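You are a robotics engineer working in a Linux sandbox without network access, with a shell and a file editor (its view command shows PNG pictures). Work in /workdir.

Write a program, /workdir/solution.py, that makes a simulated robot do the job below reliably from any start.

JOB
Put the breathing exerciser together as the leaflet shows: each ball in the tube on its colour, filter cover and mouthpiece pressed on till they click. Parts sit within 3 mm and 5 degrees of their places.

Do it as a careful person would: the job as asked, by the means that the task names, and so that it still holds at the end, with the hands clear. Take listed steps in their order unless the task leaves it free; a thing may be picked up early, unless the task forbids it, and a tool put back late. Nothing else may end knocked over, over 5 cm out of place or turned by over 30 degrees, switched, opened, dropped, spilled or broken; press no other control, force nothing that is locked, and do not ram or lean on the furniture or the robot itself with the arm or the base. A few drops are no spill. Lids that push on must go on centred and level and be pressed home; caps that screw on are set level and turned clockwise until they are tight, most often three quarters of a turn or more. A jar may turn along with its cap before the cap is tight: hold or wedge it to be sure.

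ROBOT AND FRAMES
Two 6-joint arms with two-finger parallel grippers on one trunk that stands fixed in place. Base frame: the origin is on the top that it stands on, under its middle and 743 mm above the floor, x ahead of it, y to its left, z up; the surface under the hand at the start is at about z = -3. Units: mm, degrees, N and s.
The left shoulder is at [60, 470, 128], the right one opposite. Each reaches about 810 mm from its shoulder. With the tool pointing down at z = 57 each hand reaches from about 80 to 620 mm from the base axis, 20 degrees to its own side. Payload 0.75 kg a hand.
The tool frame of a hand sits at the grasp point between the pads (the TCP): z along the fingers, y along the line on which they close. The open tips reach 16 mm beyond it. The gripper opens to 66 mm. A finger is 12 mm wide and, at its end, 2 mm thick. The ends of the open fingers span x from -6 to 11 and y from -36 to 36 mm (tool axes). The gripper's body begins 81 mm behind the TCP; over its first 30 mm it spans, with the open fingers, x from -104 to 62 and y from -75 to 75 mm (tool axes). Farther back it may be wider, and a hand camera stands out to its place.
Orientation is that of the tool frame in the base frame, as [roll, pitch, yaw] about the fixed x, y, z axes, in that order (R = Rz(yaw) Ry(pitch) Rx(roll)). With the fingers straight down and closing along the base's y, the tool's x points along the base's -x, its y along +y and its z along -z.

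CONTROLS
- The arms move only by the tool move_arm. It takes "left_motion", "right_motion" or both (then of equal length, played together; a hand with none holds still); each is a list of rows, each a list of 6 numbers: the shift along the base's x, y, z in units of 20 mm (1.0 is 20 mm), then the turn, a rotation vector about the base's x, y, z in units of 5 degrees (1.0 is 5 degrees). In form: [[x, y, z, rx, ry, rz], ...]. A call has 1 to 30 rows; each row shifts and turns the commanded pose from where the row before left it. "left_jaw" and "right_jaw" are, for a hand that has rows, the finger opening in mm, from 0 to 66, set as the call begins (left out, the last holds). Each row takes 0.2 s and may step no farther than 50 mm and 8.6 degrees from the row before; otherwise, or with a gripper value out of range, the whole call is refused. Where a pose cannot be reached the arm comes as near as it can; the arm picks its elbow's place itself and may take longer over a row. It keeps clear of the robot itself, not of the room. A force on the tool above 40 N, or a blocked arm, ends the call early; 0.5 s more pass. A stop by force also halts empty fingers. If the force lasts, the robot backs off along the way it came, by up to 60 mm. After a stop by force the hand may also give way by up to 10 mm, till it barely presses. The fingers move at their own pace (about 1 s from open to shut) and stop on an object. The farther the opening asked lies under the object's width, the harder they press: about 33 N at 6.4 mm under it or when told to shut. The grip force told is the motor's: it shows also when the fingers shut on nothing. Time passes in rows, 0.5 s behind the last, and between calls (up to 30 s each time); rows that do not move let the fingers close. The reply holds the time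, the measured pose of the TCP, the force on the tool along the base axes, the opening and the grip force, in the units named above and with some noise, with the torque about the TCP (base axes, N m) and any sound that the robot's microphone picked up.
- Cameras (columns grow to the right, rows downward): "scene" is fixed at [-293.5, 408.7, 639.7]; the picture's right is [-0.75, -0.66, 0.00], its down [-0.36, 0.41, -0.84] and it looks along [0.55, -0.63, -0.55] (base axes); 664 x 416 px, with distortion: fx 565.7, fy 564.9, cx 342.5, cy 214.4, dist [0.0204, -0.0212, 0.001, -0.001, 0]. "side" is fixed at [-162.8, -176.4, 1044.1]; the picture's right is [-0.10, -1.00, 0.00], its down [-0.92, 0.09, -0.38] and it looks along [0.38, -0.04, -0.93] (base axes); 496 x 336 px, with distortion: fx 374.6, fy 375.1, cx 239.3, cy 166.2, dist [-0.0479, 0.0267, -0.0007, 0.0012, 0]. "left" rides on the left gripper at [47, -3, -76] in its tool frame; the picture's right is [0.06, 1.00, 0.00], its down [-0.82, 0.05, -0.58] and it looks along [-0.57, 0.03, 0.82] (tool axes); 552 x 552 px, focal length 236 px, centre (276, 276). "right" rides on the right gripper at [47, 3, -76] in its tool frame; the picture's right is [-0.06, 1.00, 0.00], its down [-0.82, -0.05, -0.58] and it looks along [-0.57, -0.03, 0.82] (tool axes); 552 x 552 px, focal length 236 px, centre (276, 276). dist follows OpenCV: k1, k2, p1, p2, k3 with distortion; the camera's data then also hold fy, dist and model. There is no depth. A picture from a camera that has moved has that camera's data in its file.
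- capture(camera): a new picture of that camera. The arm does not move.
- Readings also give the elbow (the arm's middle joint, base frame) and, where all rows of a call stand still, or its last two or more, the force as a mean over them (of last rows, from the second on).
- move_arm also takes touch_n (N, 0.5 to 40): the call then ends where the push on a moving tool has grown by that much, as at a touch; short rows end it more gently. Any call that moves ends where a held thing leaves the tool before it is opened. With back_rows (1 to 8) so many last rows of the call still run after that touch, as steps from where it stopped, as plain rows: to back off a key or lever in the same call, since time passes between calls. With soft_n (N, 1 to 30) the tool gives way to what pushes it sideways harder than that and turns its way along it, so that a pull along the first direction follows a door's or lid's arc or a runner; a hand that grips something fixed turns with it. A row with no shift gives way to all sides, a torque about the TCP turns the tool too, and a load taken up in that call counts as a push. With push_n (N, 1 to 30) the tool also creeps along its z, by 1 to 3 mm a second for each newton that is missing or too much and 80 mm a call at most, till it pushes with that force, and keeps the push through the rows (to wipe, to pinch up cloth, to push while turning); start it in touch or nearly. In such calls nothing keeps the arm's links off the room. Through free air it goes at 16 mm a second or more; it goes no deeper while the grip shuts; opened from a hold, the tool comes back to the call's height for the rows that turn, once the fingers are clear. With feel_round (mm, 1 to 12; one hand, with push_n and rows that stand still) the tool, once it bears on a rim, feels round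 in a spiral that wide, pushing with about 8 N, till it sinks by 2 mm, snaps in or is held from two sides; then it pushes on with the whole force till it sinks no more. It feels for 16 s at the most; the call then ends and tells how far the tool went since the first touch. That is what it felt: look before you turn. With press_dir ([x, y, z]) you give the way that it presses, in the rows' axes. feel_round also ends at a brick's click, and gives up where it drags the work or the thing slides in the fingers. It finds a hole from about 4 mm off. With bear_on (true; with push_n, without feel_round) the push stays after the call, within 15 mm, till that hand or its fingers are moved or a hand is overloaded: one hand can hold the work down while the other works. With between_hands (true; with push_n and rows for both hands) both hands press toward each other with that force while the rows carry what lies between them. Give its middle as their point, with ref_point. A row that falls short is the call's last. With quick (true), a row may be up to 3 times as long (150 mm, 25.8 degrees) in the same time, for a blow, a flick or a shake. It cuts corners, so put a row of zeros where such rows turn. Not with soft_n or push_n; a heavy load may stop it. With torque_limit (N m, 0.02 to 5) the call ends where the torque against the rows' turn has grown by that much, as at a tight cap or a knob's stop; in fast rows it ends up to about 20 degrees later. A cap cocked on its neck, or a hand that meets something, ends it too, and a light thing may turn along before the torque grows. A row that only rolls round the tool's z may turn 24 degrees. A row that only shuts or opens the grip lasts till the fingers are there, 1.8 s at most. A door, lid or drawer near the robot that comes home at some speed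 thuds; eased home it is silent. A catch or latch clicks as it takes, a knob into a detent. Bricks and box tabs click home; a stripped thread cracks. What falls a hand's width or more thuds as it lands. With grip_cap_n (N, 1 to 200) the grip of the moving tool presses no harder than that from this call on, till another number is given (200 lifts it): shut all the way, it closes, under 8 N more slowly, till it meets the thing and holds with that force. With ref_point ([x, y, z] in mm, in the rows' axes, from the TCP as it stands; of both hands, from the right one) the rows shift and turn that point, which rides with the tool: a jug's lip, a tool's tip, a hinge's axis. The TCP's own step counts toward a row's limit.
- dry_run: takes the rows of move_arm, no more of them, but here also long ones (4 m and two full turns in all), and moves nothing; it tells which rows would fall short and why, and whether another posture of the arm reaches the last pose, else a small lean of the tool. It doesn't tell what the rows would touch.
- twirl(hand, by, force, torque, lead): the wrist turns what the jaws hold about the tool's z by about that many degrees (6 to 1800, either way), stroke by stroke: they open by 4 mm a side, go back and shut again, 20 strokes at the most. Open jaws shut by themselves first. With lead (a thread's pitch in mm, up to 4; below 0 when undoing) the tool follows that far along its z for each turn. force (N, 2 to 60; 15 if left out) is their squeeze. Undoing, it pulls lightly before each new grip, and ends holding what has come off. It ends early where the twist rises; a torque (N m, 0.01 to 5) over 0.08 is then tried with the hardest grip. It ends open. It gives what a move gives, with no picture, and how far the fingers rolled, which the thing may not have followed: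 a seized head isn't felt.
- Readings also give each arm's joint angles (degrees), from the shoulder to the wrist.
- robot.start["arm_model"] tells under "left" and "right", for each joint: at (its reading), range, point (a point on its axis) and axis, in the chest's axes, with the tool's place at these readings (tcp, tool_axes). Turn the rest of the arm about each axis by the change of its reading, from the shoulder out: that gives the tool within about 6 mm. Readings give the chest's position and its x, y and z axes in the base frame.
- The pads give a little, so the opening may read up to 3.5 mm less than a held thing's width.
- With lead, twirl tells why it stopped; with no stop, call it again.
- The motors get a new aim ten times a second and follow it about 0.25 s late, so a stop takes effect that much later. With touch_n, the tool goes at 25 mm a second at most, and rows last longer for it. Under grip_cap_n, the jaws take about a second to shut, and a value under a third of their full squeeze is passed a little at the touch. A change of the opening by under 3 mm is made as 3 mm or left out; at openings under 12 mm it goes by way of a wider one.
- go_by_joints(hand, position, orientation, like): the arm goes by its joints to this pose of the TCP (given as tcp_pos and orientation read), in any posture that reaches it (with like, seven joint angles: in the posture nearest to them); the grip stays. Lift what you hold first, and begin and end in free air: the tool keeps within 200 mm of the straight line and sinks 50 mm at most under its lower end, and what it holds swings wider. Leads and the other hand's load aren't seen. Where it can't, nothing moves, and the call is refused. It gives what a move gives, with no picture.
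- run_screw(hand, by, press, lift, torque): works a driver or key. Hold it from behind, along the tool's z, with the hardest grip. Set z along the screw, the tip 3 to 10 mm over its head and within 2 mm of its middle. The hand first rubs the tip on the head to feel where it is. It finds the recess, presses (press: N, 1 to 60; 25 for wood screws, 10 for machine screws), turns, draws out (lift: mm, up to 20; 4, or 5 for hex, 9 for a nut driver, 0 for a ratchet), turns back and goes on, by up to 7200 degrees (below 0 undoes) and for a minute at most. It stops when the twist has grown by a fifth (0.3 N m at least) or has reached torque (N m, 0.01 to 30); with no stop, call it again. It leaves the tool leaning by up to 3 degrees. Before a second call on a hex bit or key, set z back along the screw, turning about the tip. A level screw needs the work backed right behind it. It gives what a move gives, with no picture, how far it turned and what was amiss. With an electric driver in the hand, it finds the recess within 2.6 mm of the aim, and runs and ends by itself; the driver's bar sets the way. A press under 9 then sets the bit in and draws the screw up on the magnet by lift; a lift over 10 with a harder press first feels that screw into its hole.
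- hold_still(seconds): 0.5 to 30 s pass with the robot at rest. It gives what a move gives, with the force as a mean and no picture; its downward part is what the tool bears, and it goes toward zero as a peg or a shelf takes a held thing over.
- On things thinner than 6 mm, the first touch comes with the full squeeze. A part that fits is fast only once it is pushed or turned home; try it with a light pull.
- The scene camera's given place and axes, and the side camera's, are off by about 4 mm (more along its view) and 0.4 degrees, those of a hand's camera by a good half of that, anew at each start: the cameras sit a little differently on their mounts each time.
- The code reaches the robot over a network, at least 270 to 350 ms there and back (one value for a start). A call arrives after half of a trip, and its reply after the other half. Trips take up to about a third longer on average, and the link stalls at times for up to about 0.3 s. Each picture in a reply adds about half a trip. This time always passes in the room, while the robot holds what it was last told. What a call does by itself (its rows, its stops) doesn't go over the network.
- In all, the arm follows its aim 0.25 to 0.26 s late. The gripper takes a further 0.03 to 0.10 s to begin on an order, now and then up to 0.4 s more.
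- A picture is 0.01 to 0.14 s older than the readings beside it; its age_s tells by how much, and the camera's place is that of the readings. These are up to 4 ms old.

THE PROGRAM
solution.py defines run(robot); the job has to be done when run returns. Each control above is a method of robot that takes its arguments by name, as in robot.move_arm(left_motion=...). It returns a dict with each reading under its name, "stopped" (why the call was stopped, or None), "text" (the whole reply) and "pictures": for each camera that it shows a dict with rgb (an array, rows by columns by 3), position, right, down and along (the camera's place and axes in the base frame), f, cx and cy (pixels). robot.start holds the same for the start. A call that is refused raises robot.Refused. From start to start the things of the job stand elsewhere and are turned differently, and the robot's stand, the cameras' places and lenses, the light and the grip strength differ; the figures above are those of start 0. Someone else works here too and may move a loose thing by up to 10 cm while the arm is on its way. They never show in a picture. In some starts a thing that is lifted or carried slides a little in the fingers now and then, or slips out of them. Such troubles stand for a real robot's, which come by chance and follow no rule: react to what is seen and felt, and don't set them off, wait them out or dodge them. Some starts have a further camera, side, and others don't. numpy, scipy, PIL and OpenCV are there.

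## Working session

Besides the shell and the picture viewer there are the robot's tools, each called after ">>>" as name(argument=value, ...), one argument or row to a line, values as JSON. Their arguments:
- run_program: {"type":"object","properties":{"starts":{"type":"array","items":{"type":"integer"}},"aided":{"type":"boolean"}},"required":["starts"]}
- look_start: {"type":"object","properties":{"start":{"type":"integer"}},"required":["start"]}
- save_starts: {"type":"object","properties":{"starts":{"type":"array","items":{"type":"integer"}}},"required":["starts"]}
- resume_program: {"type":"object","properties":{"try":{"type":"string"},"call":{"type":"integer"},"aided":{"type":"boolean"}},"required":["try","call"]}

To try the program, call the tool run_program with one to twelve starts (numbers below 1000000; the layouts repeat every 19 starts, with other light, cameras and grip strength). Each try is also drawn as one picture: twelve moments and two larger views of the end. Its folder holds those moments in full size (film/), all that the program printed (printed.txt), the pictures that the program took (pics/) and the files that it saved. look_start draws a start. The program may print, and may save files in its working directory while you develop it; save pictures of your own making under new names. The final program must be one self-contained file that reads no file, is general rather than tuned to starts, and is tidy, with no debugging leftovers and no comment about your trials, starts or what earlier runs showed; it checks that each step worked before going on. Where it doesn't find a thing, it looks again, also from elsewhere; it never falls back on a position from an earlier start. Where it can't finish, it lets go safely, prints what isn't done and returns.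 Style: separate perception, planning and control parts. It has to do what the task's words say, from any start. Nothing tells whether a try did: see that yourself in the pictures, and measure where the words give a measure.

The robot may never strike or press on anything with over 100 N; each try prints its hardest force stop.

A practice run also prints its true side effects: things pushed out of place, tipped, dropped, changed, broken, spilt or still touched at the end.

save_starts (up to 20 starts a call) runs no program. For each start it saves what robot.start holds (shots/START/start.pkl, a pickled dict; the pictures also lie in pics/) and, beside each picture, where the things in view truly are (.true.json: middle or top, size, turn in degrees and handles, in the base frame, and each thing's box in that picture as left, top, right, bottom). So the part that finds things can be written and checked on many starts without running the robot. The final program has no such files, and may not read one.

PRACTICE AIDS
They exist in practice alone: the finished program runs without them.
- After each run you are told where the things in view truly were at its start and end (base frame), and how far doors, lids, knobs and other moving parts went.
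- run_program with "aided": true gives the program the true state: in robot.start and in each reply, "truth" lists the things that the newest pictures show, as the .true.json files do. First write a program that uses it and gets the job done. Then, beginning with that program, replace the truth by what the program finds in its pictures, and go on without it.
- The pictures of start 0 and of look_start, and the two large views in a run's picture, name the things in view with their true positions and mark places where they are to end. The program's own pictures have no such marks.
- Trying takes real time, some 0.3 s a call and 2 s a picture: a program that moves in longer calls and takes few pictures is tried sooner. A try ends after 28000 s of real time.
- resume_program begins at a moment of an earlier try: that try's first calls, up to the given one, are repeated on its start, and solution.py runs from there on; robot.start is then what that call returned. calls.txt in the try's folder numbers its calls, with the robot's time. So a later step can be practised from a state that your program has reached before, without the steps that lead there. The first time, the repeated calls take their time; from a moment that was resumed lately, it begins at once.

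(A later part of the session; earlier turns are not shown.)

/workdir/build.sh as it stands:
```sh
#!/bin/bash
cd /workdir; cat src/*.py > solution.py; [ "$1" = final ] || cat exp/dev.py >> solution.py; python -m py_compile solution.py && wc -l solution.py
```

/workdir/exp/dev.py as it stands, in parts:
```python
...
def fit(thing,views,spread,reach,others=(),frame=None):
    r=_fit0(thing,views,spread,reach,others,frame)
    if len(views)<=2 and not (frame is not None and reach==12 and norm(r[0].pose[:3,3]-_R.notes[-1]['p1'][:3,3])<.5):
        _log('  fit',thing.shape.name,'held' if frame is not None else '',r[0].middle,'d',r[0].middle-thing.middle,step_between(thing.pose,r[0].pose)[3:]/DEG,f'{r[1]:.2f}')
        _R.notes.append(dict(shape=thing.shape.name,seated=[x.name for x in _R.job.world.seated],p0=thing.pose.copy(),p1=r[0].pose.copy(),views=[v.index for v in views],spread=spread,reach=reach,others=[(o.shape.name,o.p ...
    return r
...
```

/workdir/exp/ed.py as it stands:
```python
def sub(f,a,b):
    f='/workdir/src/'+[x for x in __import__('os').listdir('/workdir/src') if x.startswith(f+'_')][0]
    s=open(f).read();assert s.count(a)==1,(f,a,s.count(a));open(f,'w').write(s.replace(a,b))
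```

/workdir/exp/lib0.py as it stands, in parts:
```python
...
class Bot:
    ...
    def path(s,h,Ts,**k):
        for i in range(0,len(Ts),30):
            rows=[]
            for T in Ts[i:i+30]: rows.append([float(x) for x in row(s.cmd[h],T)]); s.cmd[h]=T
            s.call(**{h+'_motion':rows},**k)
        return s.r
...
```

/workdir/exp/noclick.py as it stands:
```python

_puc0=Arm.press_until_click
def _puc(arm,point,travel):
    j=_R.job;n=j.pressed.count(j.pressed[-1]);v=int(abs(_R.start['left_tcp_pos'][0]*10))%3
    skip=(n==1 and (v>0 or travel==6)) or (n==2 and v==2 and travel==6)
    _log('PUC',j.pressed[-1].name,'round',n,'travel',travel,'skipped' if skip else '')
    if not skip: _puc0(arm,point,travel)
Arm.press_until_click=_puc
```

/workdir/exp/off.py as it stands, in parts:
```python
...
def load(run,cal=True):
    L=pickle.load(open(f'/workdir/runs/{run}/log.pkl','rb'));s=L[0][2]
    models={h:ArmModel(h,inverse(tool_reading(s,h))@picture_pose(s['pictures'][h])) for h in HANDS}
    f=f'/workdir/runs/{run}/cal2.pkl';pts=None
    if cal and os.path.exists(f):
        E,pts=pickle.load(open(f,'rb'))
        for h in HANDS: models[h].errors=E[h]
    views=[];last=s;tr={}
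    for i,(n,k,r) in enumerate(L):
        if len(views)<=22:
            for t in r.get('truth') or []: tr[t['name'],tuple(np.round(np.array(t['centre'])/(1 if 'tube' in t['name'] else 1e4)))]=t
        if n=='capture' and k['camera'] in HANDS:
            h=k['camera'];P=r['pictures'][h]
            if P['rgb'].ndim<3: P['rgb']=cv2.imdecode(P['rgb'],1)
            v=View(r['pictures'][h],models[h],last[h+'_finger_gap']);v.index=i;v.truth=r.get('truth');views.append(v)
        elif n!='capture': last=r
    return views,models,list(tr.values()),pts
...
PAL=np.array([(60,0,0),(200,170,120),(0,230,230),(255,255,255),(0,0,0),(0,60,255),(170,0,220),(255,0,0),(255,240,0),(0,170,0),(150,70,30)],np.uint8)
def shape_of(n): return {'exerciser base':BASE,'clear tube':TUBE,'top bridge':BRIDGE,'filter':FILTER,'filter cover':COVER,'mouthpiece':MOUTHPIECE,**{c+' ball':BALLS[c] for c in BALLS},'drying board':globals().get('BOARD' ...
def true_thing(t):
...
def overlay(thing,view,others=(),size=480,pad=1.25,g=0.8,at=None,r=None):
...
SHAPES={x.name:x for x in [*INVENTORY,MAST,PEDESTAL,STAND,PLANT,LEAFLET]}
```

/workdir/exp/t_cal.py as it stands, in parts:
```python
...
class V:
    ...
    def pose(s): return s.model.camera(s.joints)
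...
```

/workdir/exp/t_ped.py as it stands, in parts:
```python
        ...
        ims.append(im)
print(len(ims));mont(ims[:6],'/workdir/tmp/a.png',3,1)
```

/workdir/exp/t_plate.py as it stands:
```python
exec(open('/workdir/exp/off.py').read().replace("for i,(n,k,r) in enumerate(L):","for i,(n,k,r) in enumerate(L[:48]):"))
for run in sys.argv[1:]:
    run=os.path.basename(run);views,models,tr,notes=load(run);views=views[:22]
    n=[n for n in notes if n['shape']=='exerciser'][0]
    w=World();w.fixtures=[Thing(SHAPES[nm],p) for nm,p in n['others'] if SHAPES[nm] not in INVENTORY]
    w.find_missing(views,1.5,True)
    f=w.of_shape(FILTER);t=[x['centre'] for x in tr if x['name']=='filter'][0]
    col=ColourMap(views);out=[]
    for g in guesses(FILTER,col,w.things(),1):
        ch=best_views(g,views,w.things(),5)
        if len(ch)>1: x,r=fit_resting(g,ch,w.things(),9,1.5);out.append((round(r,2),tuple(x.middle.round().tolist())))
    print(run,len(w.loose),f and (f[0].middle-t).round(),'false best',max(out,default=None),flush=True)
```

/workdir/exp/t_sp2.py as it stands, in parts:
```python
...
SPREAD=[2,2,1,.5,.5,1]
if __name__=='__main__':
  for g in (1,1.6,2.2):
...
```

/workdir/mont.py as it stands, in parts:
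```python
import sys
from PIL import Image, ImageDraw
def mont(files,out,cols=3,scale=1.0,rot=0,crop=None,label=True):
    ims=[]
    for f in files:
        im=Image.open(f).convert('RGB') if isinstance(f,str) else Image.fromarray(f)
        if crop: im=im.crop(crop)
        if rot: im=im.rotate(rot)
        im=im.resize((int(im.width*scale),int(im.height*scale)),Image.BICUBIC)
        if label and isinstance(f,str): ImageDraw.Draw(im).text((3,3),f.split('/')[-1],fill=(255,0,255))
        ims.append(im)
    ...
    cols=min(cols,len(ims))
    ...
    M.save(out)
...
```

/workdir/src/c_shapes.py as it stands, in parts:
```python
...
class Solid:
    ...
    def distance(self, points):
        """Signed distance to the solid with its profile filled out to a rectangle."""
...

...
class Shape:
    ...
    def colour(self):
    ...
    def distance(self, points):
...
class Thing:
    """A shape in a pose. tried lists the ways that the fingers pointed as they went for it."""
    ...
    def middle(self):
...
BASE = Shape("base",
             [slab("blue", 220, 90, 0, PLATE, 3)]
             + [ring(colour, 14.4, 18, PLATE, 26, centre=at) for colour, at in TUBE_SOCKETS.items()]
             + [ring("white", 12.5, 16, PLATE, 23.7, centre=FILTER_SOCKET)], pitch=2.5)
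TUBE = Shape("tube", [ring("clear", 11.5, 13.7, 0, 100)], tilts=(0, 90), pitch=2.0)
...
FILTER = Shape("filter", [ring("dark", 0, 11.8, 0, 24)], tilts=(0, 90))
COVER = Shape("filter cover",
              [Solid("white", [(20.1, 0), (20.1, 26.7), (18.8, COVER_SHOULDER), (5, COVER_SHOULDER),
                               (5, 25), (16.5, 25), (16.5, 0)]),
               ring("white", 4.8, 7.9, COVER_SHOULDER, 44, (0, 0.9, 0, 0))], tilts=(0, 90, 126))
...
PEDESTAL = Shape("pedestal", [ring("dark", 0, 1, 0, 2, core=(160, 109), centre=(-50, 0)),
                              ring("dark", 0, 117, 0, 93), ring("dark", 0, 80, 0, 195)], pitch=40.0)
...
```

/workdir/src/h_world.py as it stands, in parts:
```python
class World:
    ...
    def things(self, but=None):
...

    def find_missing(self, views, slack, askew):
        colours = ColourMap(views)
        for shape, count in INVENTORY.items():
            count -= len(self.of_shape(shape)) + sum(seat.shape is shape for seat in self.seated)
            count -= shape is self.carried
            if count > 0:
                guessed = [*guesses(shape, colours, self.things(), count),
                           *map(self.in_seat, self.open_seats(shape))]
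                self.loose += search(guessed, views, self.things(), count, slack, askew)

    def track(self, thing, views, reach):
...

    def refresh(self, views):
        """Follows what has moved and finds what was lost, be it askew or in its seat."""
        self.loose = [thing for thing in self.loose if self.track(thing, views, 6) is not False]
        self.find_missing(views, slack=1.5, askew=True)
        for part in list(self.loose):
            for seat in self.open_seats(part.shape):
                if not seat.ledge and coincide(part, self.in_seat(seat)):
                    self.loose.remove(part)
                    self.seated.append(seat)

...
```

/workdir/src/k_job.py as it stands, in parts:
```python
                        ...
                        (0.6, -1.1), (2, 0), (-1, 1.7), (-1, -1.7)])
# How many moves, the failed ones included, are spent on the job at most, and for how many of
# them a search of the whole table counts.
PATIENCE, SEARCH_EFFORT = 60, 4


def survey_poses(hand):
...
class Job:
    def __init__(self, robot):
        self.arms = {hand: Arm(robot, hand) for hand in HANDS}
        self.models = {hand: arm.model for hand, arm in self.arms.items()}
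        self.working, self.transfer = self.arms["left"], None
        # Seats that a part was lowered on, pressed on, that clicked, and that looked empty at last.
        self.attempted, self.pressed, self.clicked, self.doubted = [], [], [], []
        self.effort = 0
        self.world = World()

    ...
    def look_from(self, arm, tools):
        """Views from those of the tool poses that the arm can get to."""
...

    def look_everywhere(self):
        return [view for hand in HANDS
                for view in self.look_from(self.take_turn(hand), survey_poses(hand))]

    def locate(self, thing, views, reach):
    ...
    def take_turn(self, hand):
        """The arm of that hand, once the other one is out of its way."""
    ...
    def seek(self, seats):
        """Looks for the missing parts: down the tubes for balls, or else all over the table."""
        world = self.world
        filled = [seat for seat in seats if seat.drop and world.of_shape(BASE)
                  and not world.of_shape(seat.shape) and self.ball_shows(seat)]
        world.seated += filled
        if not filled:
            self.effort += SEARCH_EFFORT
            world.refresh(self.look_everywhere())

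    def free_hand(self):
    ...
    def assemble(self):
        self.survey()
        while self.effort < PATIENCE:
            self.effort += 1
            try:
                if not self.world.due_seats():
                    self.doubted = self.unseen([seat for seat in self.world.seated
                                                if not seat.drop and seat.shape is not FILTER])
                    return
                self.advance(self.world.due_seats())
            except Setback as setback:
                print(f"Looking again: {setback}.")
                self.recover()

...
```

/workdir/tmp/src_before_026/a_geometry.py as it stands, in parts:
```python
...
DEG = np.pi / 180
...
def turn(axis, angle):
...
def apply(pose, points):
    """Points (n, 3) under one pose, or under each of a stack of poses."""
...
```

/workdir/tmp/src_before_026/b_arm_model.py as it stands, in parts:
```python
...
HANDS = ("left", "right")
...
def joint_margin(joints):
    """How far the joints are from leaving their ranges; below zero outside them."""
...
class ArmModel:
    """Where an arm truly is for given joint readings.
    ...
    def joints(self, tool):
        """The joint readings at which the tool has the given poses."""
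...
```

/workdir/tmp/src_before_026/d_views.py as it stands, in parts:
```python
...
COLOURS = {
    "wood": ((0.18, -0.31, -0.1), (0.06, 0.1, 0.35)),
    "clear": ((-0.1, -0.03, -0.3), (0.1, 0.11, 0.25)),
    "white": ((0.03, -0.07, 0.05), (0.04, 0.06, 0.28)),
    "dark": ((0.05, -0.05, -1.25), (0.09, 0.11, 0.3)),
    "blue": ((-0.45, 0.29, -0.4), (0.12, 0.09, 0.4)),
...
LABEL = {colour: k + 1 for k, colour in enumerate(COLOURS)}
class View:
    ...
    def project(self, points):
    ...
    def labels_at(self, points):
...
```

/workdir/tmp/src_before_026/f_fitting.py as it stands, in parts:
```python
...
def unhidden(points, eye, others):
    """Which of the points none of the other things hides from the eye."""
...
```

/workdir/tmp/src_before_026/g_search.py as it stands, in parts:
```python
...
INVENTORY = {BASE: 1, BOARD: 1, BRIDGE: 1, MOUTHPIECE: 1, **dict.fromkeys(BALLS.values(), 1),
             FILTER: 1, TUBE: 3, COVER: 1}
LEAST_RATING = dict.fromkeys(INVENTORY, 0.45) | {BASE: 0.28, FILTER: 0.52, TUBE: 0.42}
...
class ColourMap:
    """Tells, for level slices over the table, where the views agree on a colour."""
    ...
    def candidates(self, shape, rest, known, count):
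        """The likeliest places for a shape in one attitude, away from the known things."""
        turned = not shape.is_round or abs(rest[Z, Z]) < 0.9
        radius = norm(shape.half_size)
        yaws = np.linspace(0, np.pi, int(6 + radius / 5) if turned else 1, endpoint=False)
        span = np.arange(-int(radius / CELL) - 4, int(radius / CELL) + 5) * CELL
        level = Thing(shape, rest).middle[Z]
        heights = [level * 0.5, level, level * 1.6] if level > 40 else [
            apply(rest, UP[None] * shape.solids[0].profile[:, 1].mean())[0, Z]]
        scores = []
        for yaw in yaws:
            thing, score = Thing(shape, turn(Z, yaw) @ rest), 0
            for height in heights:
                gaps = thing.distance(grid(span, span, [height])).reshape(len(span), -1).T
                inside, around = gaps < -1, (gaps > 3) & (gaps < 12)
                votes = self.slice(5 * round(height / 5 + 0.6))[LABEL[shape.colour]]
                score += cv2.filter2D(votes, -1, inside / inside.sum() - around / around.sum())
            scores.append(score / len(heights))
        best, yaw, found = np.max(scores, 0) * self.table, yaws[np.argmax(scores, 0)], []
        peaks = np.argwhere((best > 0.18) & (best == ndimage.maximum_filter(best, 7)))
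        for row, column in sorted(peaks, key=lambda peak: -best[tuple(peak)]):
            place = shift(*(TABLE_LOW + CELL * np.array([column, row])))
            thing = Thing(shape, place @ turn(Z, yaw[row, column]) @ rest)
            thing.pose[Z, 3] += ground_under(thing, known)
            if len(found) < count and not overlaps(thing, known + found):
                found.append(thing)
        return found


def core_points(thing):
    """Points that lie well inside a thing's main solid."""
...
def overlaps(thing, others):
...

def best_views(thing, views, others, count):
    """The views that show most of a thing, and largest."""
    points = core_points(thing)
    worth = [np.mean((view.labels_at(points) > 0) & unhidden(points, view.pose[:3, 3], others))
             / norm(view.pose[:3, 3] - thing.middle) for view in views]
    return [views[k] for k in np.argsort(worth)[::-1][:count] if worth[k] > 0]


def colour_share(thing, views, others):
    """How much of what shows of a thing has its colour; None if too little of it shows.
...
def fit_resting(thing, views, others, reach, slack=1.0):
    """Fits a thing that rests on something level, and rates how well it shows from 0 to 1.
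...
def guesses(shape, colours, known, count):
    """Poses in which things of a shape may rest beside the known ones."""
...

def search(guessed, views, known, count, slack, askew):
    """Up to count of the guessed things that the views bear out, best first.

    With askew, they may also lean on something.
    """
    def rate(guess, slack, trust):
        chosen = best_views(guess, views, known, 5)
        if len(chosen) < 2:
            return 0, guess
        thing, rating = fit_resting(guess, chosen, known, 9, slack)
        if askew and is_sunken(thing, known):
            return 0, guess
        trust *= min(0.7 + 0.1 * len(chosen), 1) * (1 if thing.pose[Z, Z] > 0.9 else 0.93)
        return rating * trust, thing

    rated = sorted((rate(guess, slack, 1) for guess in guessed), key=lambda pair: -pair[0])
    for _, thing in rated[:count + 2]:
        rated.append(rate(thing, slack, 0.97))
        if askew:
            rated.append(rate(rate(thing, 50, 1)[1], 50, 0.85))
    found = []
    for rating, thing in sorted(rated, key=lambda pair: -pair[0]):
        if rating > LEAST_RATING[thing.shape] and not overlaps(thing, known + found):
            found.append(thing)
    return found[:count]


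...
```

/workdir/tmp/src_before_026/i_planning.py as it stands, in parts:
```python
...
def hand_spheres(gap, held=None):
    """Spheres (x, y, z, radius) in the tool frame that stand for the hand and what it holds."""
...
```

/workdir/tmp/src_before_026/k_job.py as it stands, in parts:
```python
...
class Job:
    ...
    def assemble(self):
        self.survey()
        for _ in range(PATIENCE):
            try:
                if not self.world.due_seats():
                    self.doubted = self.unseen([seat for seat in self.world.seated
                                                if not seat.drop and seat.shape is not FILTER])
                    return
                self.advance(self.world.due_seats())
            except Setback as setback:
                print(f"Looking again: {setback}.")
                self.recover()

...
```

```bash
cd /workdir && cat tmp/p1.txt tmp/p2.txt; top -bn1 | head -12
```

```text
019_start1902 12 [11.  2.  8.] false best (np.float64(0.32), (170.0, -372.0, 7.0))
019_start1904 12 [ 6. -0.  4.] false best (np.float64(0.27), (162.0, 373.0, 11.0))
019_start1905 12 [-1.  2.  4.] false best (np.float64(0.34), (159.0, -397.0, 12.0))
019_start1909 12 [ 5. -2.  8.] false best (np.float64(0.45), (-26.0, 367.0, 11.0))
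019_start1910 12 [ 7.  3. 10.] false best (np.float64(0.3), (163.0, 365.0, 12.0))
019_start1912 12 [-3. -2.  8.] false best (np.float64(0.44), (-3.0, 373.0, 12.0))
019_start1913 12 [6. 2. 5.] false best (np.float64(0.31), (158.0, 365.0, 12.0))
019_start1914 12 [ 6. -3.  6.] false best (np.float64(0.29), (164.0, 369.0, 10.0))
019_start1915 12 [ 2. -3.  8.] false best (np.float64(0.34), (162.0, 369.0, 11.0))
019_start1916 12 [6. 2. 3.] false best (np.float64(0.33), (154.0, 370.0, 12.0))
019_start1917 12 [ 6. -0.  1.] false best (np.float64(0.4), (102.0, -363.0, 13.0))
019_start1918 12 [1. 2. 2.] false best (np.float64(0.32), (157.0, 365.0, 13.0))
025_start22 12 [5. 6. 4.] false best (np.float64(0.5), (107.0, -368.0, 11.0))
025_start24 12 [-1.  1.  3.] false best (np.float64(0.33), (159.0, -374.0, 12.0))
020_start3800 12 [ 9. -0.  8.] false best (np.float64(0.33), (166.0, -366.0, 12.0))
020_start3801 12 [-1.  5.  5.] false best (np.float64(0.35), (148.0, 370.0, 10.0))
020_start3804 12 [5. 0. 5.] false best (np.float64(0.45), (137.0, -365.0, 13.0))
020_start3807 12 [-1.  1.  8.] false best (np.float64(0.33), (-10.0, 51.0, 12.0))
020_start3808 12 [-0. -3.  5.] false best (np.float64(0.56), (-15.0, 368.0, 12.0))
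020_start3809 12 [ 5. -1.  6.] false best (np.float64(0.46), (-25.0, 364.0, 14.0))
020_start3810 12 [6. 4. 5.] false best (np.float64(0.47), (111.0, 372.0, 14.0))
020_start3811 12 [ 5. -1.  3.] false best (np.float64(0.3), (162.0, 375.0, 10.0))
020_start3813 12 [5. 3. 6.] false best (np.float64(0.43), (129.0, -370.0, 10.0))
020_start3815 12 [ 2. -3.  1.] false best (np.float64(0.35), (-11.0, -52.0, 13.0))
025_start33 12 [ 6. -2.  9.] false best (np.float64(0.32), (161.0, -394.0, 12.0))
025_start35 11 [] false best (np.float64(0.47), (268.0, -227.0, 11.0))
025_start36 12 [ 6. -0.  2.] false best (np.float64(0.34), (165.0, 364.0, 14.0))
025_start3800 12 [ 9. -1.  8.] false best (np.float64(0.32), (165.0, -362.0, 14.0))
top - 05:23:55 up  7:46,  0 users,  load average: 2.21, 1.95, 1.20
Tasks: 84 total, 3 running, 81 sleep, 0 d-sleep, 0 stopped, 0 zombie
%Cpu(s): 97.6 us,  2.4 sy,  0.0 ni,  0.0 id,  0.0 wa,  0.0 hi,  0.0 si,  0.0 st 
MiB Mem :   3984.7 total,   2212.7 free,    903.0 used,   1120.9 buff/cache     
MiB Swap:      0.0 total,      0.0 free,      0.0 used.   3081.8 avail Mem 

  PID USER      PR  NI    VIRT    RES    SHR S  %CPU  %MEM     TIME+ COMMAND
10616 agent     20   0  712708 321312  62468 R  97.1   7.9   9:37.26 python3.13
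10617 agent     20   0  739064 348012  62348 R  92.3   8.5   9:35.90 python3.13
  442 root      20   0   37108  20844   5704 S   4.9   0.5   3:01.30 python3.13
    1 root      10 -10   66636  14596  10124 S   0.0   0.4   3:19.74 process_a+
    2 root      20   0       0      0      0 S   0.0   0.0   0:00.01 kthreadd
```

```bash
cd /workdir && kill -- -$(cat /tmp/bash_jobs.1000/7228364a99d3/pid); grep -m1 refresh runs/025_start35/dev.txt; cat > tmp/e.py <<'E'
exec(open('exp/ed.py').read())
sub('g','''            if len(found) < count and not overlaps(thing, known + found):
''','''            if not (len(found) >= count or overlaps(thing, known + found) or blends(thing, known)):
''')
sub('g','''def best_views(''','''def blends(thing, others):
    """Whether a thing would lie on an arm's foot, with the same colour."""
    return thing.shape.colour == PEDESTAL.colour and any(
        other.distance(thing.middle[None])[0] < 14 for other in others if other.shape is PEDESTAL)


def best_views(''')
E
python tmp/e.py; awk 'length>100' src/*.py; (python exp/t_plate.py runs/025_start35 runs/025_start22 runs/019_start1909 > tmp/p1.txt 2>&1 & python exp/t_plate.py runs/020_start3808 runs/020_start3810 runs/020_start3804 > tmp/p2.txt 2>&1; wait); cat tmp/p1.txt tmp/p2.txt
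```

```text
[ 46    91] refresh 7.0s base[255.8  41.2  12.8]t0 drying board[493.1 256.8  10. ]t1 bridge[ 277.  -339.4   11.2]t0 mouthpiece[ 351.4 -107.1   13.6]t93 red ball[491.8 101.4  10. ]t0 yellow ball[378.7 123.    9.8]t0 green ball[341.2 165.5  10.4]t0 tube[534.6 409.4  14.3]t90 tube[296.2 283.9  50.2]t0 tube[353.1 283.6  50.5]t0 filter cover[109.1 -56.3  22. ]t0
025_start35 11 [] false best (np.float64(0.47), (268.0, -227.0, 11.0))
025_start22 12 [5. 6. 4.] false best (np.float64(0.06), (48.0, -47.0, 11.0))
019_start1909 12 [ 5. -2.  8.] false best (np.float64(0.22), (495.0, -670.0, 6.0))
020_start3808 12 [-0. -3.  5.] false best (np.float64(0.24), (490.0, -732.0, 11.0))
020_start3810 12 [6. 4. 5.] false best (np.float64(0.07), (160.0, -310.0, 10.0))
020_start3804 12 [5. 0. 5.] false best (np.float64(0.22), (23.0, 52.0, 14.0))
```

```bash
cd /workdir && grep "refresh\|PICK filter" runs/025_start35/dev.txt | sed 's/base.*board[^ ]*//' | cut -c1-250; cat > tmp/t.py <<'E'
exec(open('/workdir/exp/off.py').read().replace("for i,(n,k,r) in enumerate(L):","for i,(n,k,r) in enumerate(L[:48]):"))
views,models,tr,notes=load('025_start35');views=views[:22]
print([x for x in tr if x['name']=='filter'])
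n=[n for n in notes if n['shape']=='exerciser'][0]
known=[Thing(SHAPES[nm],p) for nm,p in n['others']]
col=ColourMap(views);out=[]
for g in guesses(FILTER,col,known,1):
    ch=best_views(g,views,known,5)
    if len(ch)>1: x,r=fit_resting(g,ch,known,9,1.5);x,r2=fit_resting(x,ch,known,9,1.5);out.append((r,r2,colour_share(x,ch,known),x,ch))
out.sort(key=lambda o:-o[0])
for o in out[:5]: print(o[:3],o[3].middle,o[3].pose[:3,2])
x,ch=out[0][3:]
mont([overlay(x,v,known,pad=2.5) for v in ch],'/workdir/tmp/a.png',5,.7)
E
python tmp/t.py
```

```text
[ 46    91] refresh 7.0s  256.8  10. ]t1 bridge[ 277.  -339.4   11.2]t0 mouthpiece[ 351.4 -107.1   13.6]t93 red ball[491.8 101.4  10. ]t0 yellow ball[378.7 123.    9.8]t0 green ball[341.2 165.5  10.4]t0 tube[534.6 409.4  14.3]t90 tube[296.2 283.9  50
[ 72   157] refresh 8.8s  256.9   9.3]t0 bridge[ 277.2 -341.9   10.5]t0 mouthpiece[ 350.8 -106.9   14. ]t93 red ball[492.6 100.9   9.3]t0 tube[534.3 408.3  14.3]t90 tube[295.8 283.3  50.4]t0 filter cover[109.1 -54.9  23.3]t0 yellow ball[ 444.3 -124.1
[288   484] refresh 1.9s  257.8  10.6]t1 bridge[ 276.7 -340.4   11.7]t0 mouthpiece[ 350.8 -106.9   14.4]t93 filter cover[109.8 -54.5  24.1]t0 filter[ 268.  -226.3   12.8]t0 red ball[530.9  51.1  10.4]t0
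[359   607] refresh 3.2s  257.1   9.9]t1 bridge[ 277.3 -339.4   10.7]t0 mouthpiece[ 351.4 -107.3   13.7]t93 filter cover[109.2 -56.2  21.9]t0 filter[ 268.3 -226.6   11.5]t0 green ball[401.7 604.5   9.1]t0
[387   657] refresh 2.0s  258.7  12.4]t0 bridge[ 276.7 -339.6   12.1]t0 mouthpiece[ 351.4 -107.1   13.8]t93 filter cover[109.5 -55.   23.2]t0 filter[ 268.3 -227.4   11.9]t0 green ball[350.1 190.1   9.9]t0
[435   736] refresh 11.7s  257.2  10.2]t0 filter cover[109.9 -55.2  21.8]t0 bridge[ 306.5 -116.6   11.7]t0 mouthpiece[ 392.9 -134.    13.4]t93
[543   919] refresh 5.5s  256.7  10. ]t0 filter cover[109.1 -56.3  22. ]t0 mouthpiece[ 392.3 -134.4   13.9]t93 filter[ 268.2 -226.8   11.6]t0
[543   919] PICK filter right cost 1.6 [ 268.2 -226.8   11.6] -> [178.2  31.4  24.4] tilt 10 10 held [ 7.3 -0.  32.2]
[587   975] PICK filter cover right cost 2.0 [109.1 -56.3  22. ] -> [178.4  31.9  33.4] tilt 20 20 held [10.2  0.  25.9]
[614  1017] refresh 9.6s   258.9   9.8]t0 mouthpiece[ 393.  -133.6   13.3]t92 filter cover[ 141.3 -101.6   19.4]t90
[614  1017] PICK filter cover right cost 4.6 [ 141.3 -101.6   19.4] -> [178.1  32.4  33.8] tilt 50 40 held [-8.5  0.  22.6]
[694  1148] refresh 4.1s  257.8   9.6]t1 mouthpiece[264.8 -25.3  12.3]t93
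[754  1254] refresh 1.0s  257.8   9.6]t1
[{'name': 'filter', 'centre': [262.0, -229.0, 11.0], 'size': [24.0, 24.0, 24.0], 'yaw': -48.0, 'tilt': 0, 'foot_top_z': [-1.0, 23.0]}]
(np.float64(0.3303752083069588), np.float64(0.2575207035445891), np.float64(0.7054263565891473)) [ 397.28 -692.56   10.1 ] [-0. -0.  1.]
(np.float64(0.2969570794781202), np.float64(0.29613743946312454), np.float64(0.6476190476190476)) [ 407.18 -688.31    8.68] [ 0.96 -0.27  0.  ]
(np.float64(0.29646023066823074), np.float64(0.28519201372460523), np.float64(0.7049180327868853)) [ 401.   -691.48    8.42] [ 0.32 -0.95  0.  ]
(np.float64(0.27977971371703764), np.float64(0.26036964174373156), np.float64(0.7407407407407407)) [ 394.03 -703.36    5.9 ] [ 0.04  1.   -0.  ]
(np.float64(0.2761517404544626), np.float64(0.28678969485937256), np.float64(0.6904761904761905)) [ 398.48 -690.62    7.55] [-0.98 -0.18 -0.  ]
```

View /workdir/tmp/a.png

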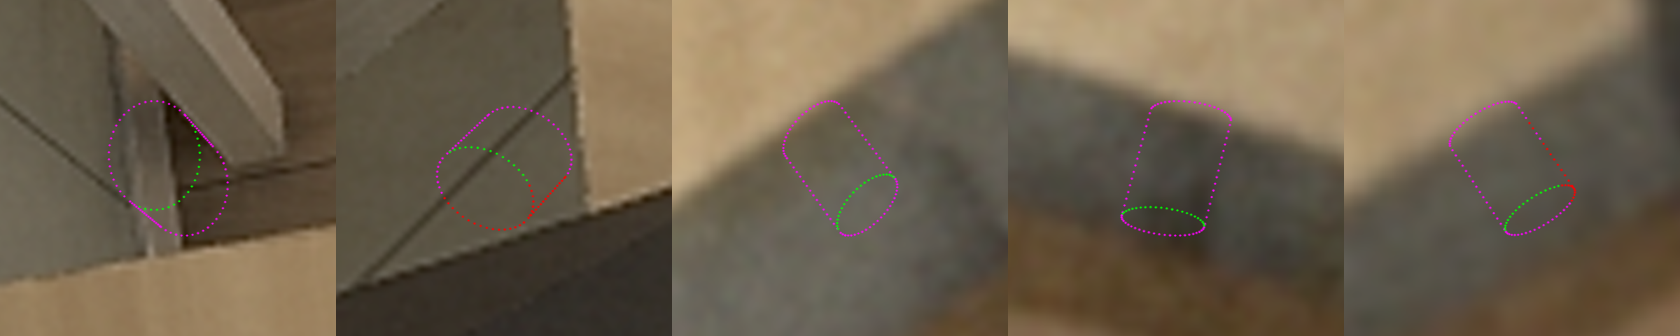

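```bash
cd /workdir && sed -i "s/for nm,p in n\['others'\]\]/for nm,p in n['others'] if nm!='filter']/" tmp/t.py && cat >> tmp/t.py <<'E'
for v in ch:
    p=v.project(core_points(x)).round().astype(int);p=p[(p>=0).all(1)&(p<552).all(1)];print(v.index,np.bincount(v.labels_at(core_points(x))),np.percentile(v.rgb[p[:,1],p[:,0]],(20,80),axis=0))
print(LABEL)
E
python tmp/t.py; cat src/d_views.py | sed -n 1,75p
```

```text
[{'name': 'filter', 'centre': [262.0, -229.0, 11.0], 'size': [24.0, 24.0, 24.0], 'yaw': -48.0, 'tilt': 0, 'foot_top_z': [-1.0, 23.0]}]
(np.float64(0.4719126854386408), np.float64(0.480990066098265), np.float64(0.5481481481481482)) [ 268.28 -226.61   11.46] [-0. -0.  1.]
(np.float64(0.3303752083069588), np.float64(0.2575207035445891), np.float64(0.7054263565891473)) [ 397.28 -692.56   10.1 ] [-0. -0.  1.]
(np.float64(0.2969570794781202), np.float64(0.29613743946312454), np.float64(0.6476190476190476)) [ 407.18 -688.31    8.68] [ 0.96 -0.27  0.  ]
(np.float64(0.29646023066823074), np.float64(0.28519201372460523), np.float64(0.7049180327868853)) [ 401.   -691.48    8.42] [ 0.32 -0.95  0.  ]
(np.float64(0.2851934556195409), np.float64(0.2867632233304226), np.float64(0.6296296296296297)) [ 271.24 -229.86   12.58] [-0.79 -0.62 -0.  ]
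22 [ 0  0  0  0 27] [[65.  62.  62. ]
 [67.8 65.  64. ]]
4 [ 0  0 12  0 15] [[34.2 31.  27. ]
 [66.  63.8 62.8]]
16 [ 0  0 21  0  6] [[65. 63. 62.]
 [67. 65. 64.]]
24 [ 0  0 17  0 10] [[41.  36.4 34.4]
 [71.  68.  67.8]]
8 [ 0  0 11  0 16] [[28. 24. 20.]
 [69. 67. 65.]]
{'wood': 1, 'clear': 2, 'white': 3, 'dark': 4, 'blue': 5, 'purple': 6, 'red': 7, 'yellow': 8, 'green': 9, 'clay': 10}
# ======================================================================================
# Perception: pictures
# ======================================================================================

# Corners of the finger on the tool's +y side, with the gripper shut.
FINGER = np.vstack([grid((-1.5, 9), (0, 1), (16,)), grid((-24, 22), (4, 26), (-34,)),
                    grid((-26, 29), (4, 27), (-46,)), grid((-21, 24), (5, 27), (-72,))])
# The outline of that finger's end, as its camera sees it.
FINGERTIP = np.array([(12.7, 9.33, -4), (8.83, 0, 16), (-1.44, 0, 16), (-7.8, 1.5, -4)])
# For each colour, the middle and spread of: log(red / green), log(blue / green) and
# log(green / the table's green).
COLOURS = {
    "wood": ((0.18, -0.31, -0.1), (0.06, 0.1, 0.35)),
    "clear": ((-0.1, -0.03, -0.3), (0.1, 0.11, 0.25)),
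    "white": ((0.03, -0.07, 0.05), (0.04, 0.06, 0.28)),
    "dark": ((0.05, -0.05, -1.25), (0.09, 0.11, 0.3)),
    "blue": ((-0.45, 0.29, -0.4), (0.12, 0.09, 0.4)),
    "purple": ((0.41, 0.59, -0.9), (0.13, 0.2, 0.45)),
    "red": ((1.05, -0.12, -1.0), (0.25, 0.12, 0.45)),
    "yellow": ((0.2, -1.17, -0.1), (0.1, 0.25, 0.4)),
    "green": ((-0.52, -0.58, -0.5), (0.2, 0.2, 0.5)),
    "clay": ((0.7, -0.55, -1.2), (0.12, 0.15, 0.4)),
}
LABEL = {colour: k + 1 for k, colour in enumerate(COLOURS)}


class View:
    """A picture from a hand's camera, with the joint readings at which it was taken."""

    def __init__(self, picture, model, gap):
        self.rgb, self.model, self.gap = np.ascontiguousarray(picture["rgb"]), model, gap
        self.lens = np.array([[picture["f"], 0, picture["cx"] - 0.5],
                              [0, picture["f"], picture["cy"] - 0.5], [0, 0, 1]])
        reading = picture_pose(picture) @ inverse(model.nominal_mount)
        self.joints = nominal_joints(model.hand, reading)
        self.locate()

    def locate(self):
        self.pose = self.model.camera(self.joints)

    def pixels(self, local):
        """Where points that are given in the camera's own frame show."""
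        return local[..., :2] / np.maximum(local[..., Z:], 1) * self.lens[0, 0] + self.lens[:2, 2]

    def project(self, points):
        return self.pixels(apply(inverse(self.pose), points))

    @cached_property
    def clear(self):
        """1 where the picture isn't covered by the hand's own fingers."""
        clear = np.zeros(self.rgb.shape[:2], np.uint8)
        clear[2:-24, 2:-2] = 1
        for outline in finger_outlines(self.model, self.gap):
            corners = np.round(outline * self.lens[0, 0] + self.lens[:2, 2])
            cv2.fillConvexPoly(clear, np.int32(corners), 0)
        return clear

    @cached_property
    def labels(self):
        """The label of each pixel's colour, judged against the table's; 0 on fingers and glare."""
        smooth = cv2.GaussianBlur(self.rgb + np.float32(4), (0, 0), 0.6)
        red, green, blue = cv2.split(np.log(smooth))
        tones, table = np.array([red - green, blue - green, green]), [*COLOURS["wood"][0][:2], 0]
        wood = ((abs(tones[0] - table[0]) < 0.1) & (abs(tones[1] - table[1]) < 0.13)
                & (self.clear > 0))
        if wood.any():
            tones -= (np.median(tones[:, wood], 1) - table)[:, None, None]
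        misfit = [(((tones - middle[:, None, None]) / spread[:, None, None]) ** 2).sum(0)
                  + 2 * np.log(spread).sum() for middle, spread in np.float32([*COLOURS.values()])]
        labels = (np.argmin(misfit, 0) + 1).astype(np.uint8) * self.clear
        return labels * ~((labels == LABEL["white"]) & (self.rgb[..., 0] > 243))

    def blank_out(self, thing):
        """Marks what a thing covers of the picture as hidden."""
        outline = cv2.convexHull(np.int32(self.project(apply(thing.pose, thing.shape.edges[:, 0]))))
```

View /workdir/tmp/a.png

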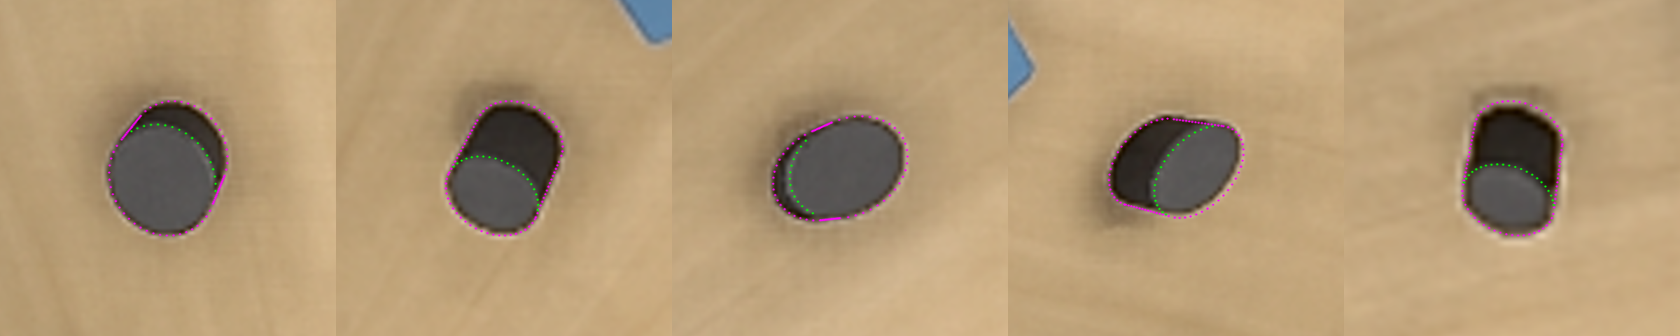

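```bash
cd /workdir && cat > exp/t_tones.py <<'E'
exec(open('/workdir/exp/off.py').read().replace("for i,(n,k,r) in enumerate(L):","for i,(n,k,r) in enumerate(L[:48]):"))
def tones_of(v):
    smooth = cv2.GaussianBlur(v.rgb + np.float32(4), (0, 0), 0.6)
    red, green, blue = cv2.split(np.log(smooth))
    tones, table = np.array([red - green, blue - green, green]), [*COLOURS["wood"][0][:2], 0]
    wood = ((abs(tones[0] - table[0]) < 0.1) & (abs(tones[1] - table[1]) < 0.13) & (v.clear > 0))
    if wood.any(): tones -= (np.median(tones[:, wood], 1) - table)[:, None, None]
    return tones
out={}
for run in sys.argv[2:]:
  try:
    run=os.path.basename(run);views,models,tr,notes=load(run);views=views[:22]
    n=[n for n in notes if n['shape']=='exerciser'][0]
    known=[Thing(SHAPES[nm],p) for nm,p in n['others']]+[Thing(BASE,n['p1'])];T={}
    for x in known:
        if x.shape not in INVENTORY: continue
        o=[k for k in known if k is not x];ch=best_views(x,views,o,5);S=[]
        y,sup=fit(x,ch,[8,8,1,.25,.25,15],4,o);P=core_points(y)
        for v in ch:
            if v.index not in T: T[v.index]=tones_of(v)
            ok=(v.labels_at(P)>0)&unhidden(P,v.pose[:3,3],o);p=v.project(P[ok]).round().astype(int)
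            S.append(T[v.index][:,p[:,1],p[:,0]].T)
        if S: out.setdefault(x.shape.name,[]).append((run,sup,np.vstack(S),y.pose[2,2]))
  except Exception as e: print(run,repr(e))
pickle.dump(out,open(sys.argv[1],'wb'))
E
ls -d runs/01[4-9]* runs/02* | wc -l; (python exp/t_tones.py tmp/tn1.pkl runs/01[457]* runs/020* > tmp/p1.txt 2>&1 & python exp/t_tones.py tmp/tn2.pkl runs/01[89]* runs/025_start{22,24,25,26,33,35,36,44} runs/tmp37 > tmp/p2.txt 2>&1; wait); cat tmp/p1.txt tmp/p2.txt
cat > exp/t_tones2.py <<'E'
exec(open('/workdir/exp/off.py').read())
D={}
for f in glob.glob('/workdir/tmp/tn*.pkl'):
    for k,v in pickle.load(open(f,'rb')).items(): D.setdefault(k,[]).extend(v)
def lab(S,C):
    return np.argmin([(((S-m)/s)**2).sum(1)+2*np.log(s).sum() for m,s in np.float32([*C.values()])],0)+1
def share(sh,l):
    s=np.mean(l==LABEL[sh.colour])
    return np.clip(2*s+np.mean(l==LABEL['white']),.7,1) if sh is TUBE else s+.5*np.mean(l==LABEL['dark']) if sh is COVER else s
def report(C,names=None):
    for k,v in D.items():
        if names and k not in names: continue
        sh=SHAPES[k];r=sorted((round(float(sup*share(sh,lab(S,C))),2),round(float(np.mean(lab(S,C)==LABEL[sh.colour])),2),run[:3]+run[9:]) for run,sup,S,z in v if len(S) and sup>.3)
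        print(k,len(r),LEAST_RATING[sh],r[:5],'median',r[len(r)//2][:2])
if __name__=='__main__':
    report(COLOURS)
    print(np.array(sorted([np.percentile(S[:,2],85) for run,sup,S,z in D['filter'] if sup>.5]))[-25:])
    for k in ('filter','tube','filter cover'): print(k,np.percentile(np.vstack([S for _,sup,S,z in D[k] if sup>.5]),(1,5,25,50,75,95,99),axis=0).T)
E
python exp/t_tones2.py
```

```text
72
drying board 67 0.45 [(0.53, 0.98, '01718'), (0.54, 0.98, '01518'), (0.54, 0.99, '0191905'), (0.55, 0.98, '0181905'), (0.57, 1.0, '02535')] median (0.64, 1.0)
bridge 67 0.45 [(0.65, 1.0, '01414'), (0.67, 0.92, '0181900'), (0.71, 1.0, '0191916'), (0.72, 1.0, '01413'), (0.72, 1.0, '0191914')] median (0.8, 1.0)
mouthpiece 67 0.45 [(0.66, 1.0, '0181901'), (0.67, 1.0, '01516'), (0.67, 1.0, '01716'), (0.67, 1.0, '0191917'), (0.68, 1.0, '01517')] median (0.76, 1.0)
red ball 67 0.45 [(0.0, 0.0, '0153'), (0.74, 0.82, '0203801'), (0.75, 0.81, '0203810'), (0.82, 0.97, '0191902'), (0.84, 0.88, '0181904')] median (0.94, 0.94)
filter 67 0.52 [(0.46, 0.52, '02535'), (0.67, 0.73, '01414'), (0.67, 0.73, '02533'), (0.67, 0.74, '01411'), (0.68, 0.74, '0203811')] median (0.89, 0.99)
tube 121 0.42 [(0.54, 0.63, '0191917'), (0.59, 0.3, '02522'), (0.59, 0.57, '0203810'), (0.6, 0.57, '0181904'), (0.6, 0.57, '0191904')] median (0.71, 0.72)
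filter cover 67 0.45 [(0.5, 0.82, '01415'), (0.55, 0.93, '0191916'), (0.56, 0.95, '0203810'), (0.57, 0.87, '02535'), (0.57, 0.92, '0181901')] median (0.66, 0.93)
yellow ball 64 0.45 [(0.64, 0.99, '0181905'), (0.65, 0.99, '0181901'), (0.66, 0.99, '0191905'), (0.66, 1.0, '0181902'), (0.67, 0.84, '0156')] median (0.83, 0.99)
green ball 65 0.45 [(0.85, 0.99, '01718'), (0.89, 0.95, '01411'), (0.92, 0.92, '0191904'), (0.93, 0.94, '0176'), (0.93, 0.97, '02522')] median (0.99, 0.99)
base 67 0.28 [(0.48, 0.67, '0181900'), (0.5, 0.65, '0191904'), (0.51, 0.66, '0181904'), (0.52, 0.65, '0203804'), (0.53, 0.65, '0191918')] median (0.61, 0.77)
[-0.75 -0.74 -0.74 -0.74 -0.71 -0.71 -0.71 -0.69 -0.69 -0.69 -0.69 -0.69 -0.69 -0.69 -0.68 -0.68 -0.68 -0.67 -0.66 -0.65 -0.65 -0.65 -0.65 -0.63 -0.61]
filter [[-0.02 -0.    0.02  0.03  0.07  0.12  0.16]
 [-0.14 -0.09 -0.03  0.    0.02  0.04  0.05]
 [-1.7  -1.55 -1.24 -0.89 -0.81 -0.68 -0.6 ]]
tube [[-0.22 -0.19 -0.13 -0.09 -0.01  0.09  0.16]
 [-0.29 -0.22 -0.11 -0.03  0.03  0.08  0.13]
 [-0.62 -0.49 -0.38 -0.28 -0.17 -0.01  0.1 ]]
filter cover [[ 0.    0.02  0.03  0.04  0.05  0.1   0.12]
 [-0.16 -0.13 -0.08 -0.06 -0.04 -0.03 -0.02]
 [-1.15 -0.39 -0.12  0.03  0.13  0.25  0.37]]
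```

```bash
cd /workdir && cat > tmp/t.py <<'E'
__name__='x'
exec(open('/workdir/exp/t_tones2.py').read())
for d in [((0.05,-0.05,-1.25),(0.09,0.11,0.3)),((0.05,-0.03,-1.15),(0.08,0.1,0.3)),((0.045,-0.02,-1.1),(0.07,0.09,0.3)),((0.045,-0.02,-1.05),(0.07,0.09,0.33))]:
    C={**COLOURS,'dark':d};print(d);report(C,('filter','tube','filter cover'))
    g=np.arange(0,-1.5,-.01)
    for c in ((0.02,0.02),(0.04,-0.06),(0.18,-.31)): print('  dark from',c,g[np.argmax(lab(np.c_[0*g+c[0],0*g+c[1],g],C)==4)].round(2),end='')
    print()
E
python tmp/t.py; grep -h "refresh\|SETBACK" runs/015_start3/dev.txt | head -3 | cut -c1-250
```

```text
((0.05, -0.05, -1.25), (0.09, 0.11, 0.3))
filter 67 0.52 [(0.46, 0.52, '02535'), (0.67, 0.73, '01414'), (0.67, 0.73, '02533'), (0.67, 0.74, '01411'), (0.68, 0.74, '0203811')] median (0.89, 0.99)
tube 121 0.42 [(0.54, 0.63, '0191917'), (0.59, 0.3, '02522'), (0.59, 0.57, '0203810'), (0.6, 0.57, '0181904'), (0.6, 0.57, '0191904')] median (0.71, 0.72)
filter cover 67 0.45 [(0.5, 0.82, '01415'), (0.55, 0.93, '0191916'), (0.56, 0.95, '0203810'), (0.57, 0.87, '02535'), (0.57, 0.92, '0181901')] median (0.66, 0.93)
  dark from (0.02, 0.02) -0.7  dark from (0.04, -0.06) -0.68  dark from (0.18, -0.31) -1.13
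((0.05, -0.03, -1.15), (0.08, 0.1, 0.3))
filter 67 0.52 [(0.69, 0.77, '02535'), (0.72, 0.79, '01411'), (0.73, 0.85, '02536'), (0.73, 0.87, '01517'), (0.77, 0.9, '01717')] median (0.91, 1.0)
tube 121 0.42 [(0.54, 0.63, '0191917'), (0.59, 0.3, '02522'), (0.59, 0.57, '0203810'), (0.6, 0.57, '0181904'), (0.6, 0.57, '0191904')] median (0.71, 0.69)
filter cover 67 0.45 [(0.5, 0.82, '01415'), (0.55, 0.93, '0191916'), (0.56, 0.93, '0191904'), (0.56, 0.95, '0203810'), (0.57, 0.87, '02535')] median (0.65, 0.95)
  dark from (0.02, 0.02) -0.62  dark from (0.04, -0.06) -0.62  dark from (0.18, -0.31) -1.26
((0.045, -0.02, -1.1), (0.07, 0.09, 0.3))
filter 67 0.52 [(0.74, 0.86, '02536'), (0.78, 0.93, '01517'), (0.8, 0.88, '01411'), (0.8, 1.0, '01413'), (0.82, 0.92, '02535')] median (0.91, 1.0)
tube 121 0.42 [(0.54, 0.62, '0191917'), (0.59, 0.3, '02522'), (0.59, 0.57, '0203810'), (0.6, 0.57, '0181904'), (0.6, 0.57, '0191904')] median (0.71, 0.69)
filter cover 67 0.45 [(0.5, 0.82, '01415'), (0.55, 0.93, '0191916'), (0.56, 0.92, '01512'), (0.56, 0.93, '0191904'), (0.56, 0.95, '0203810')] median (0.65, 0.95)
  dark from (0.02, 0.02) -0.57  dark from (0.04, -0.06) -0.59  dark from (0.18, -0.31) -1.48
((0.045, -0.02, -1.05), (0.07, 0.09, 0.33))
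filter 67 0.52 [(0.77, 0.89, '02536'), (0.8, 0.94, '01517'), (0.8, 1.0, '01413'), (0.82, 0.92, '02535'), (0.82, 0.99, '02544')] median (0.92, 1.0)
tube 121 0.42 [(0.54, 0.62, '0191917'), (0.59, 0.3, '02522'), (0.59, 0.57, '0203810'), (0.6, 0.57, '0181904'), (0.6, 0.57, '0191904')] median (0.71, 0.67)
filter cover 67 0.45 [(0.5, 0.82, '01415'), (0.55, 0.93, '0191916'), (0.56, 0.92, '01512'), (0.56, 0.93, '0191904'), (0.56, 0.95, '0203810')] median (0.65, 0.95)
  dark from (0.02, 0.02) -0.52  dark from (0.04, -0.06) -0.56  dark from (0.18, -0.31) 0.0
[ 46    87] refresh 3.2s base[ 229.8 -152.1   12.4]t0 drying board[382.8 182.7  11.8]t1 bridge[ 452.  -412.7   11.4]t0 mouthpiece[ 103.8 -298.8   14.4]t93 red ball[434.8 -31.1   9.8]t0 yellow ball[286.7 225.1  10.3]t0 green ball[379.9 241.8  18.1]t0 
[ 60   137] SETBACK the tube was dropped on purpose
[ 73   159] refresh 6.4s base[ 229.7 -151.5   11.7]t0 drying board[383.5 180.1  11.9]t1 bridge[ 452.  -412.7   11.4]t0 mouthpiece[ 103.8 -298.8   14.4]t93 yellow ball[288.1 224.3   9.1]t0 green ball[381.3 241.9  16.1]t0 filter[ 370.8 -337.4   11.3]t0
```

```bash
cd /workdir && cat > tmp/e.py <<'E'
exec(open('exp/ed.py').read())
sub('d','''((0.05, -0.05, -1.25), (0.09, 0.11, 0.3))''','''((0.045, -0.02, -1.1), (0.07, 0.09, 0.3))''')
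sub('k','''# How many moves, the failed ones included, are spent on the job at most, and for how many of
# them a search of the whole table counts.
PATIENCE, SEARCH_EFFORT = 60, 4
''','''# How far the hands are twisted from their survey poses, in one search after another.
SEARCH_TWISTS = DEG * np.array([20, -20, 0, 30, -30, 10, -10, 0])
# How many moves, the failed ones included, are spent on the job at most.
PATIENCE = 45
''')
sub('k','''        self.effort = 0
''','''        self.searches = 0
''')
sub('k','''    def look_everywhere(self):
        return [view for hand in HANDS
                for view in self.look_from(self.take_turn(hand), survey_poses(hand))]
''','''    def look_everywhere(self, twist):
        return [view for hand in HANDS for view in
                self.look_from(self.take_turn(hand), survey_poses(hand) @ turn(Z, twist))]
''')
sub('k','''        """Looks for the missing parts: down the tubes for balls, or else all over the table."""
''','''        """Looks for the missing parts: down the tubes for balls, or else all over the table.

        From the third search on, a faint likeness to them is followed up too.
        """
''')
sub('k','''            self.effort += SEARCH_EFFORT
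            world.refresh(self.look_everywhere())
''','''            self.searches += 1
            world.refresh(self.look_everywhere(SEARCH_TWISTS[self.searches - 1]),
                          faint=[seat.shape for seat in seats if self.searches >= 3])
''')
sub('k','''        while self.effort < PATIENCE:
            self.effort += 1
            try:''','''        for _ in range(PATIENCE):
            if self.searches == len(SEARCH_TWISTS):
                return
            try:''')
sub('h','''    def find_missing(self, views, slack, askew):
''','''    def find_missing(self, views, slack, askew, faint=()):
''')
sub('h','''                self.loose += search(guessed, views, self.things(), count, slack, askew)
''','''                least = LEAST_RATING[shape] * (0.75 if shape in faint else 1)
                self.loose += search(guessed, views, self.things(), count, least, slack, askew)
''')
sub('h','''    def refresh(self, views):
        """Follows what has moved and finds what was lost, be it askew or in its seat."""
''','''    def refresh(self, views, faint=()):
        """Follows what has moved and finds what was lost, be it askew or in its seat.

        faint lists the shapes that needn't show clearly.
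        """
''')
sub('h','''slack=1.5, askew=True)''','''slack=1.5, askew=True, faint=faint)''')
sub('g','''def search(guessed, views, known, count, slack, askew):
    """Up to count of the guessed things that the views bear out, best first.
''','''def search(guessed, views, known, count, least, slack, askew):
    """Up to count of the guessed things that the views rate above least, best first.
''')
sub('g','''        if rating > LEAST_RATING[thing.shape] and not''','''        if rating > least and not''')
E
python tmp/e.py; awk 'length>100' src/*.py; cat > tmp/t.py <<'E'
exec(open('/workdir/exp/off.py').read())
for tw in (0,20,-20,30,-30):
  for h in HANDS:
    T=survey_poses(h)@turn(Z,tw*DEG);S=hand_spheres(66);P=apply(T,S[:,:3]);m=ArmModel(h)
    print(tw,h,(P[...,0]+S[:,3]).max().round(),(abs(P[...,1])+S[:,3]).max().round(),(P[...,2]-S[:,3]).min().round(),(joint_margin(m.joints(T))/DEG).round())
E
python tmp/t.py
```

```text
0 left 588.0 578.0 144.0 [15. 31. 20. 33. 17. 35. 36. 30. 24. 51. 40.]
0 right 588.0 578.0 144.0 [15. 31. 20. 33. 17. 35. 36. 30. 24. 51. 40.]
20 left 604.0 581.0 145.0 [15. 31. 20. 13. 17. 35. 36. 30. 24. 51. 40.]
20 right 563.0 584.0 143.0 [15. 31. 20. 38. 17. 35. 36. 30. 24. 51. 40.]
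-20 left 563.0 584.0 143.0 [15. 31. 20. 38. 17. 35. 36. 30. 24. 51. 40.]
-20 right 604.0 581.0 145.0 [15. 31. 20. 13. 17. 35. 36. 30. 24. 51. 40.]
30 left 609.0 580.0 146.0 [15. 31. 20.  3. 17. 35. 36. 30. 24. 51. 40.]
30 right 561.0 588.0 142.0 [15. 31. 20. 38. 17. 35. 36. 30. 24. 51. 40.]
-30 left 561.0 588.0 142.0 [15. 31. 20. 38. 17. 35. 36. 30. 24. 51. 40.]
-30 right 609.0 580.0 146.0 [15. 31. 20.  3. 17. 35. 36. 30. 24. 51. 40.]
```

```bash
cd /workdir && ./build.sh; cat exp/noclick.py >> solution.py; python -c "import solution"; rm -rf runs/tmp37; df -h /workdir | tail -1
```

```text
2397 solution.py
/dev/vda        252G   14G   68G  17% /
```

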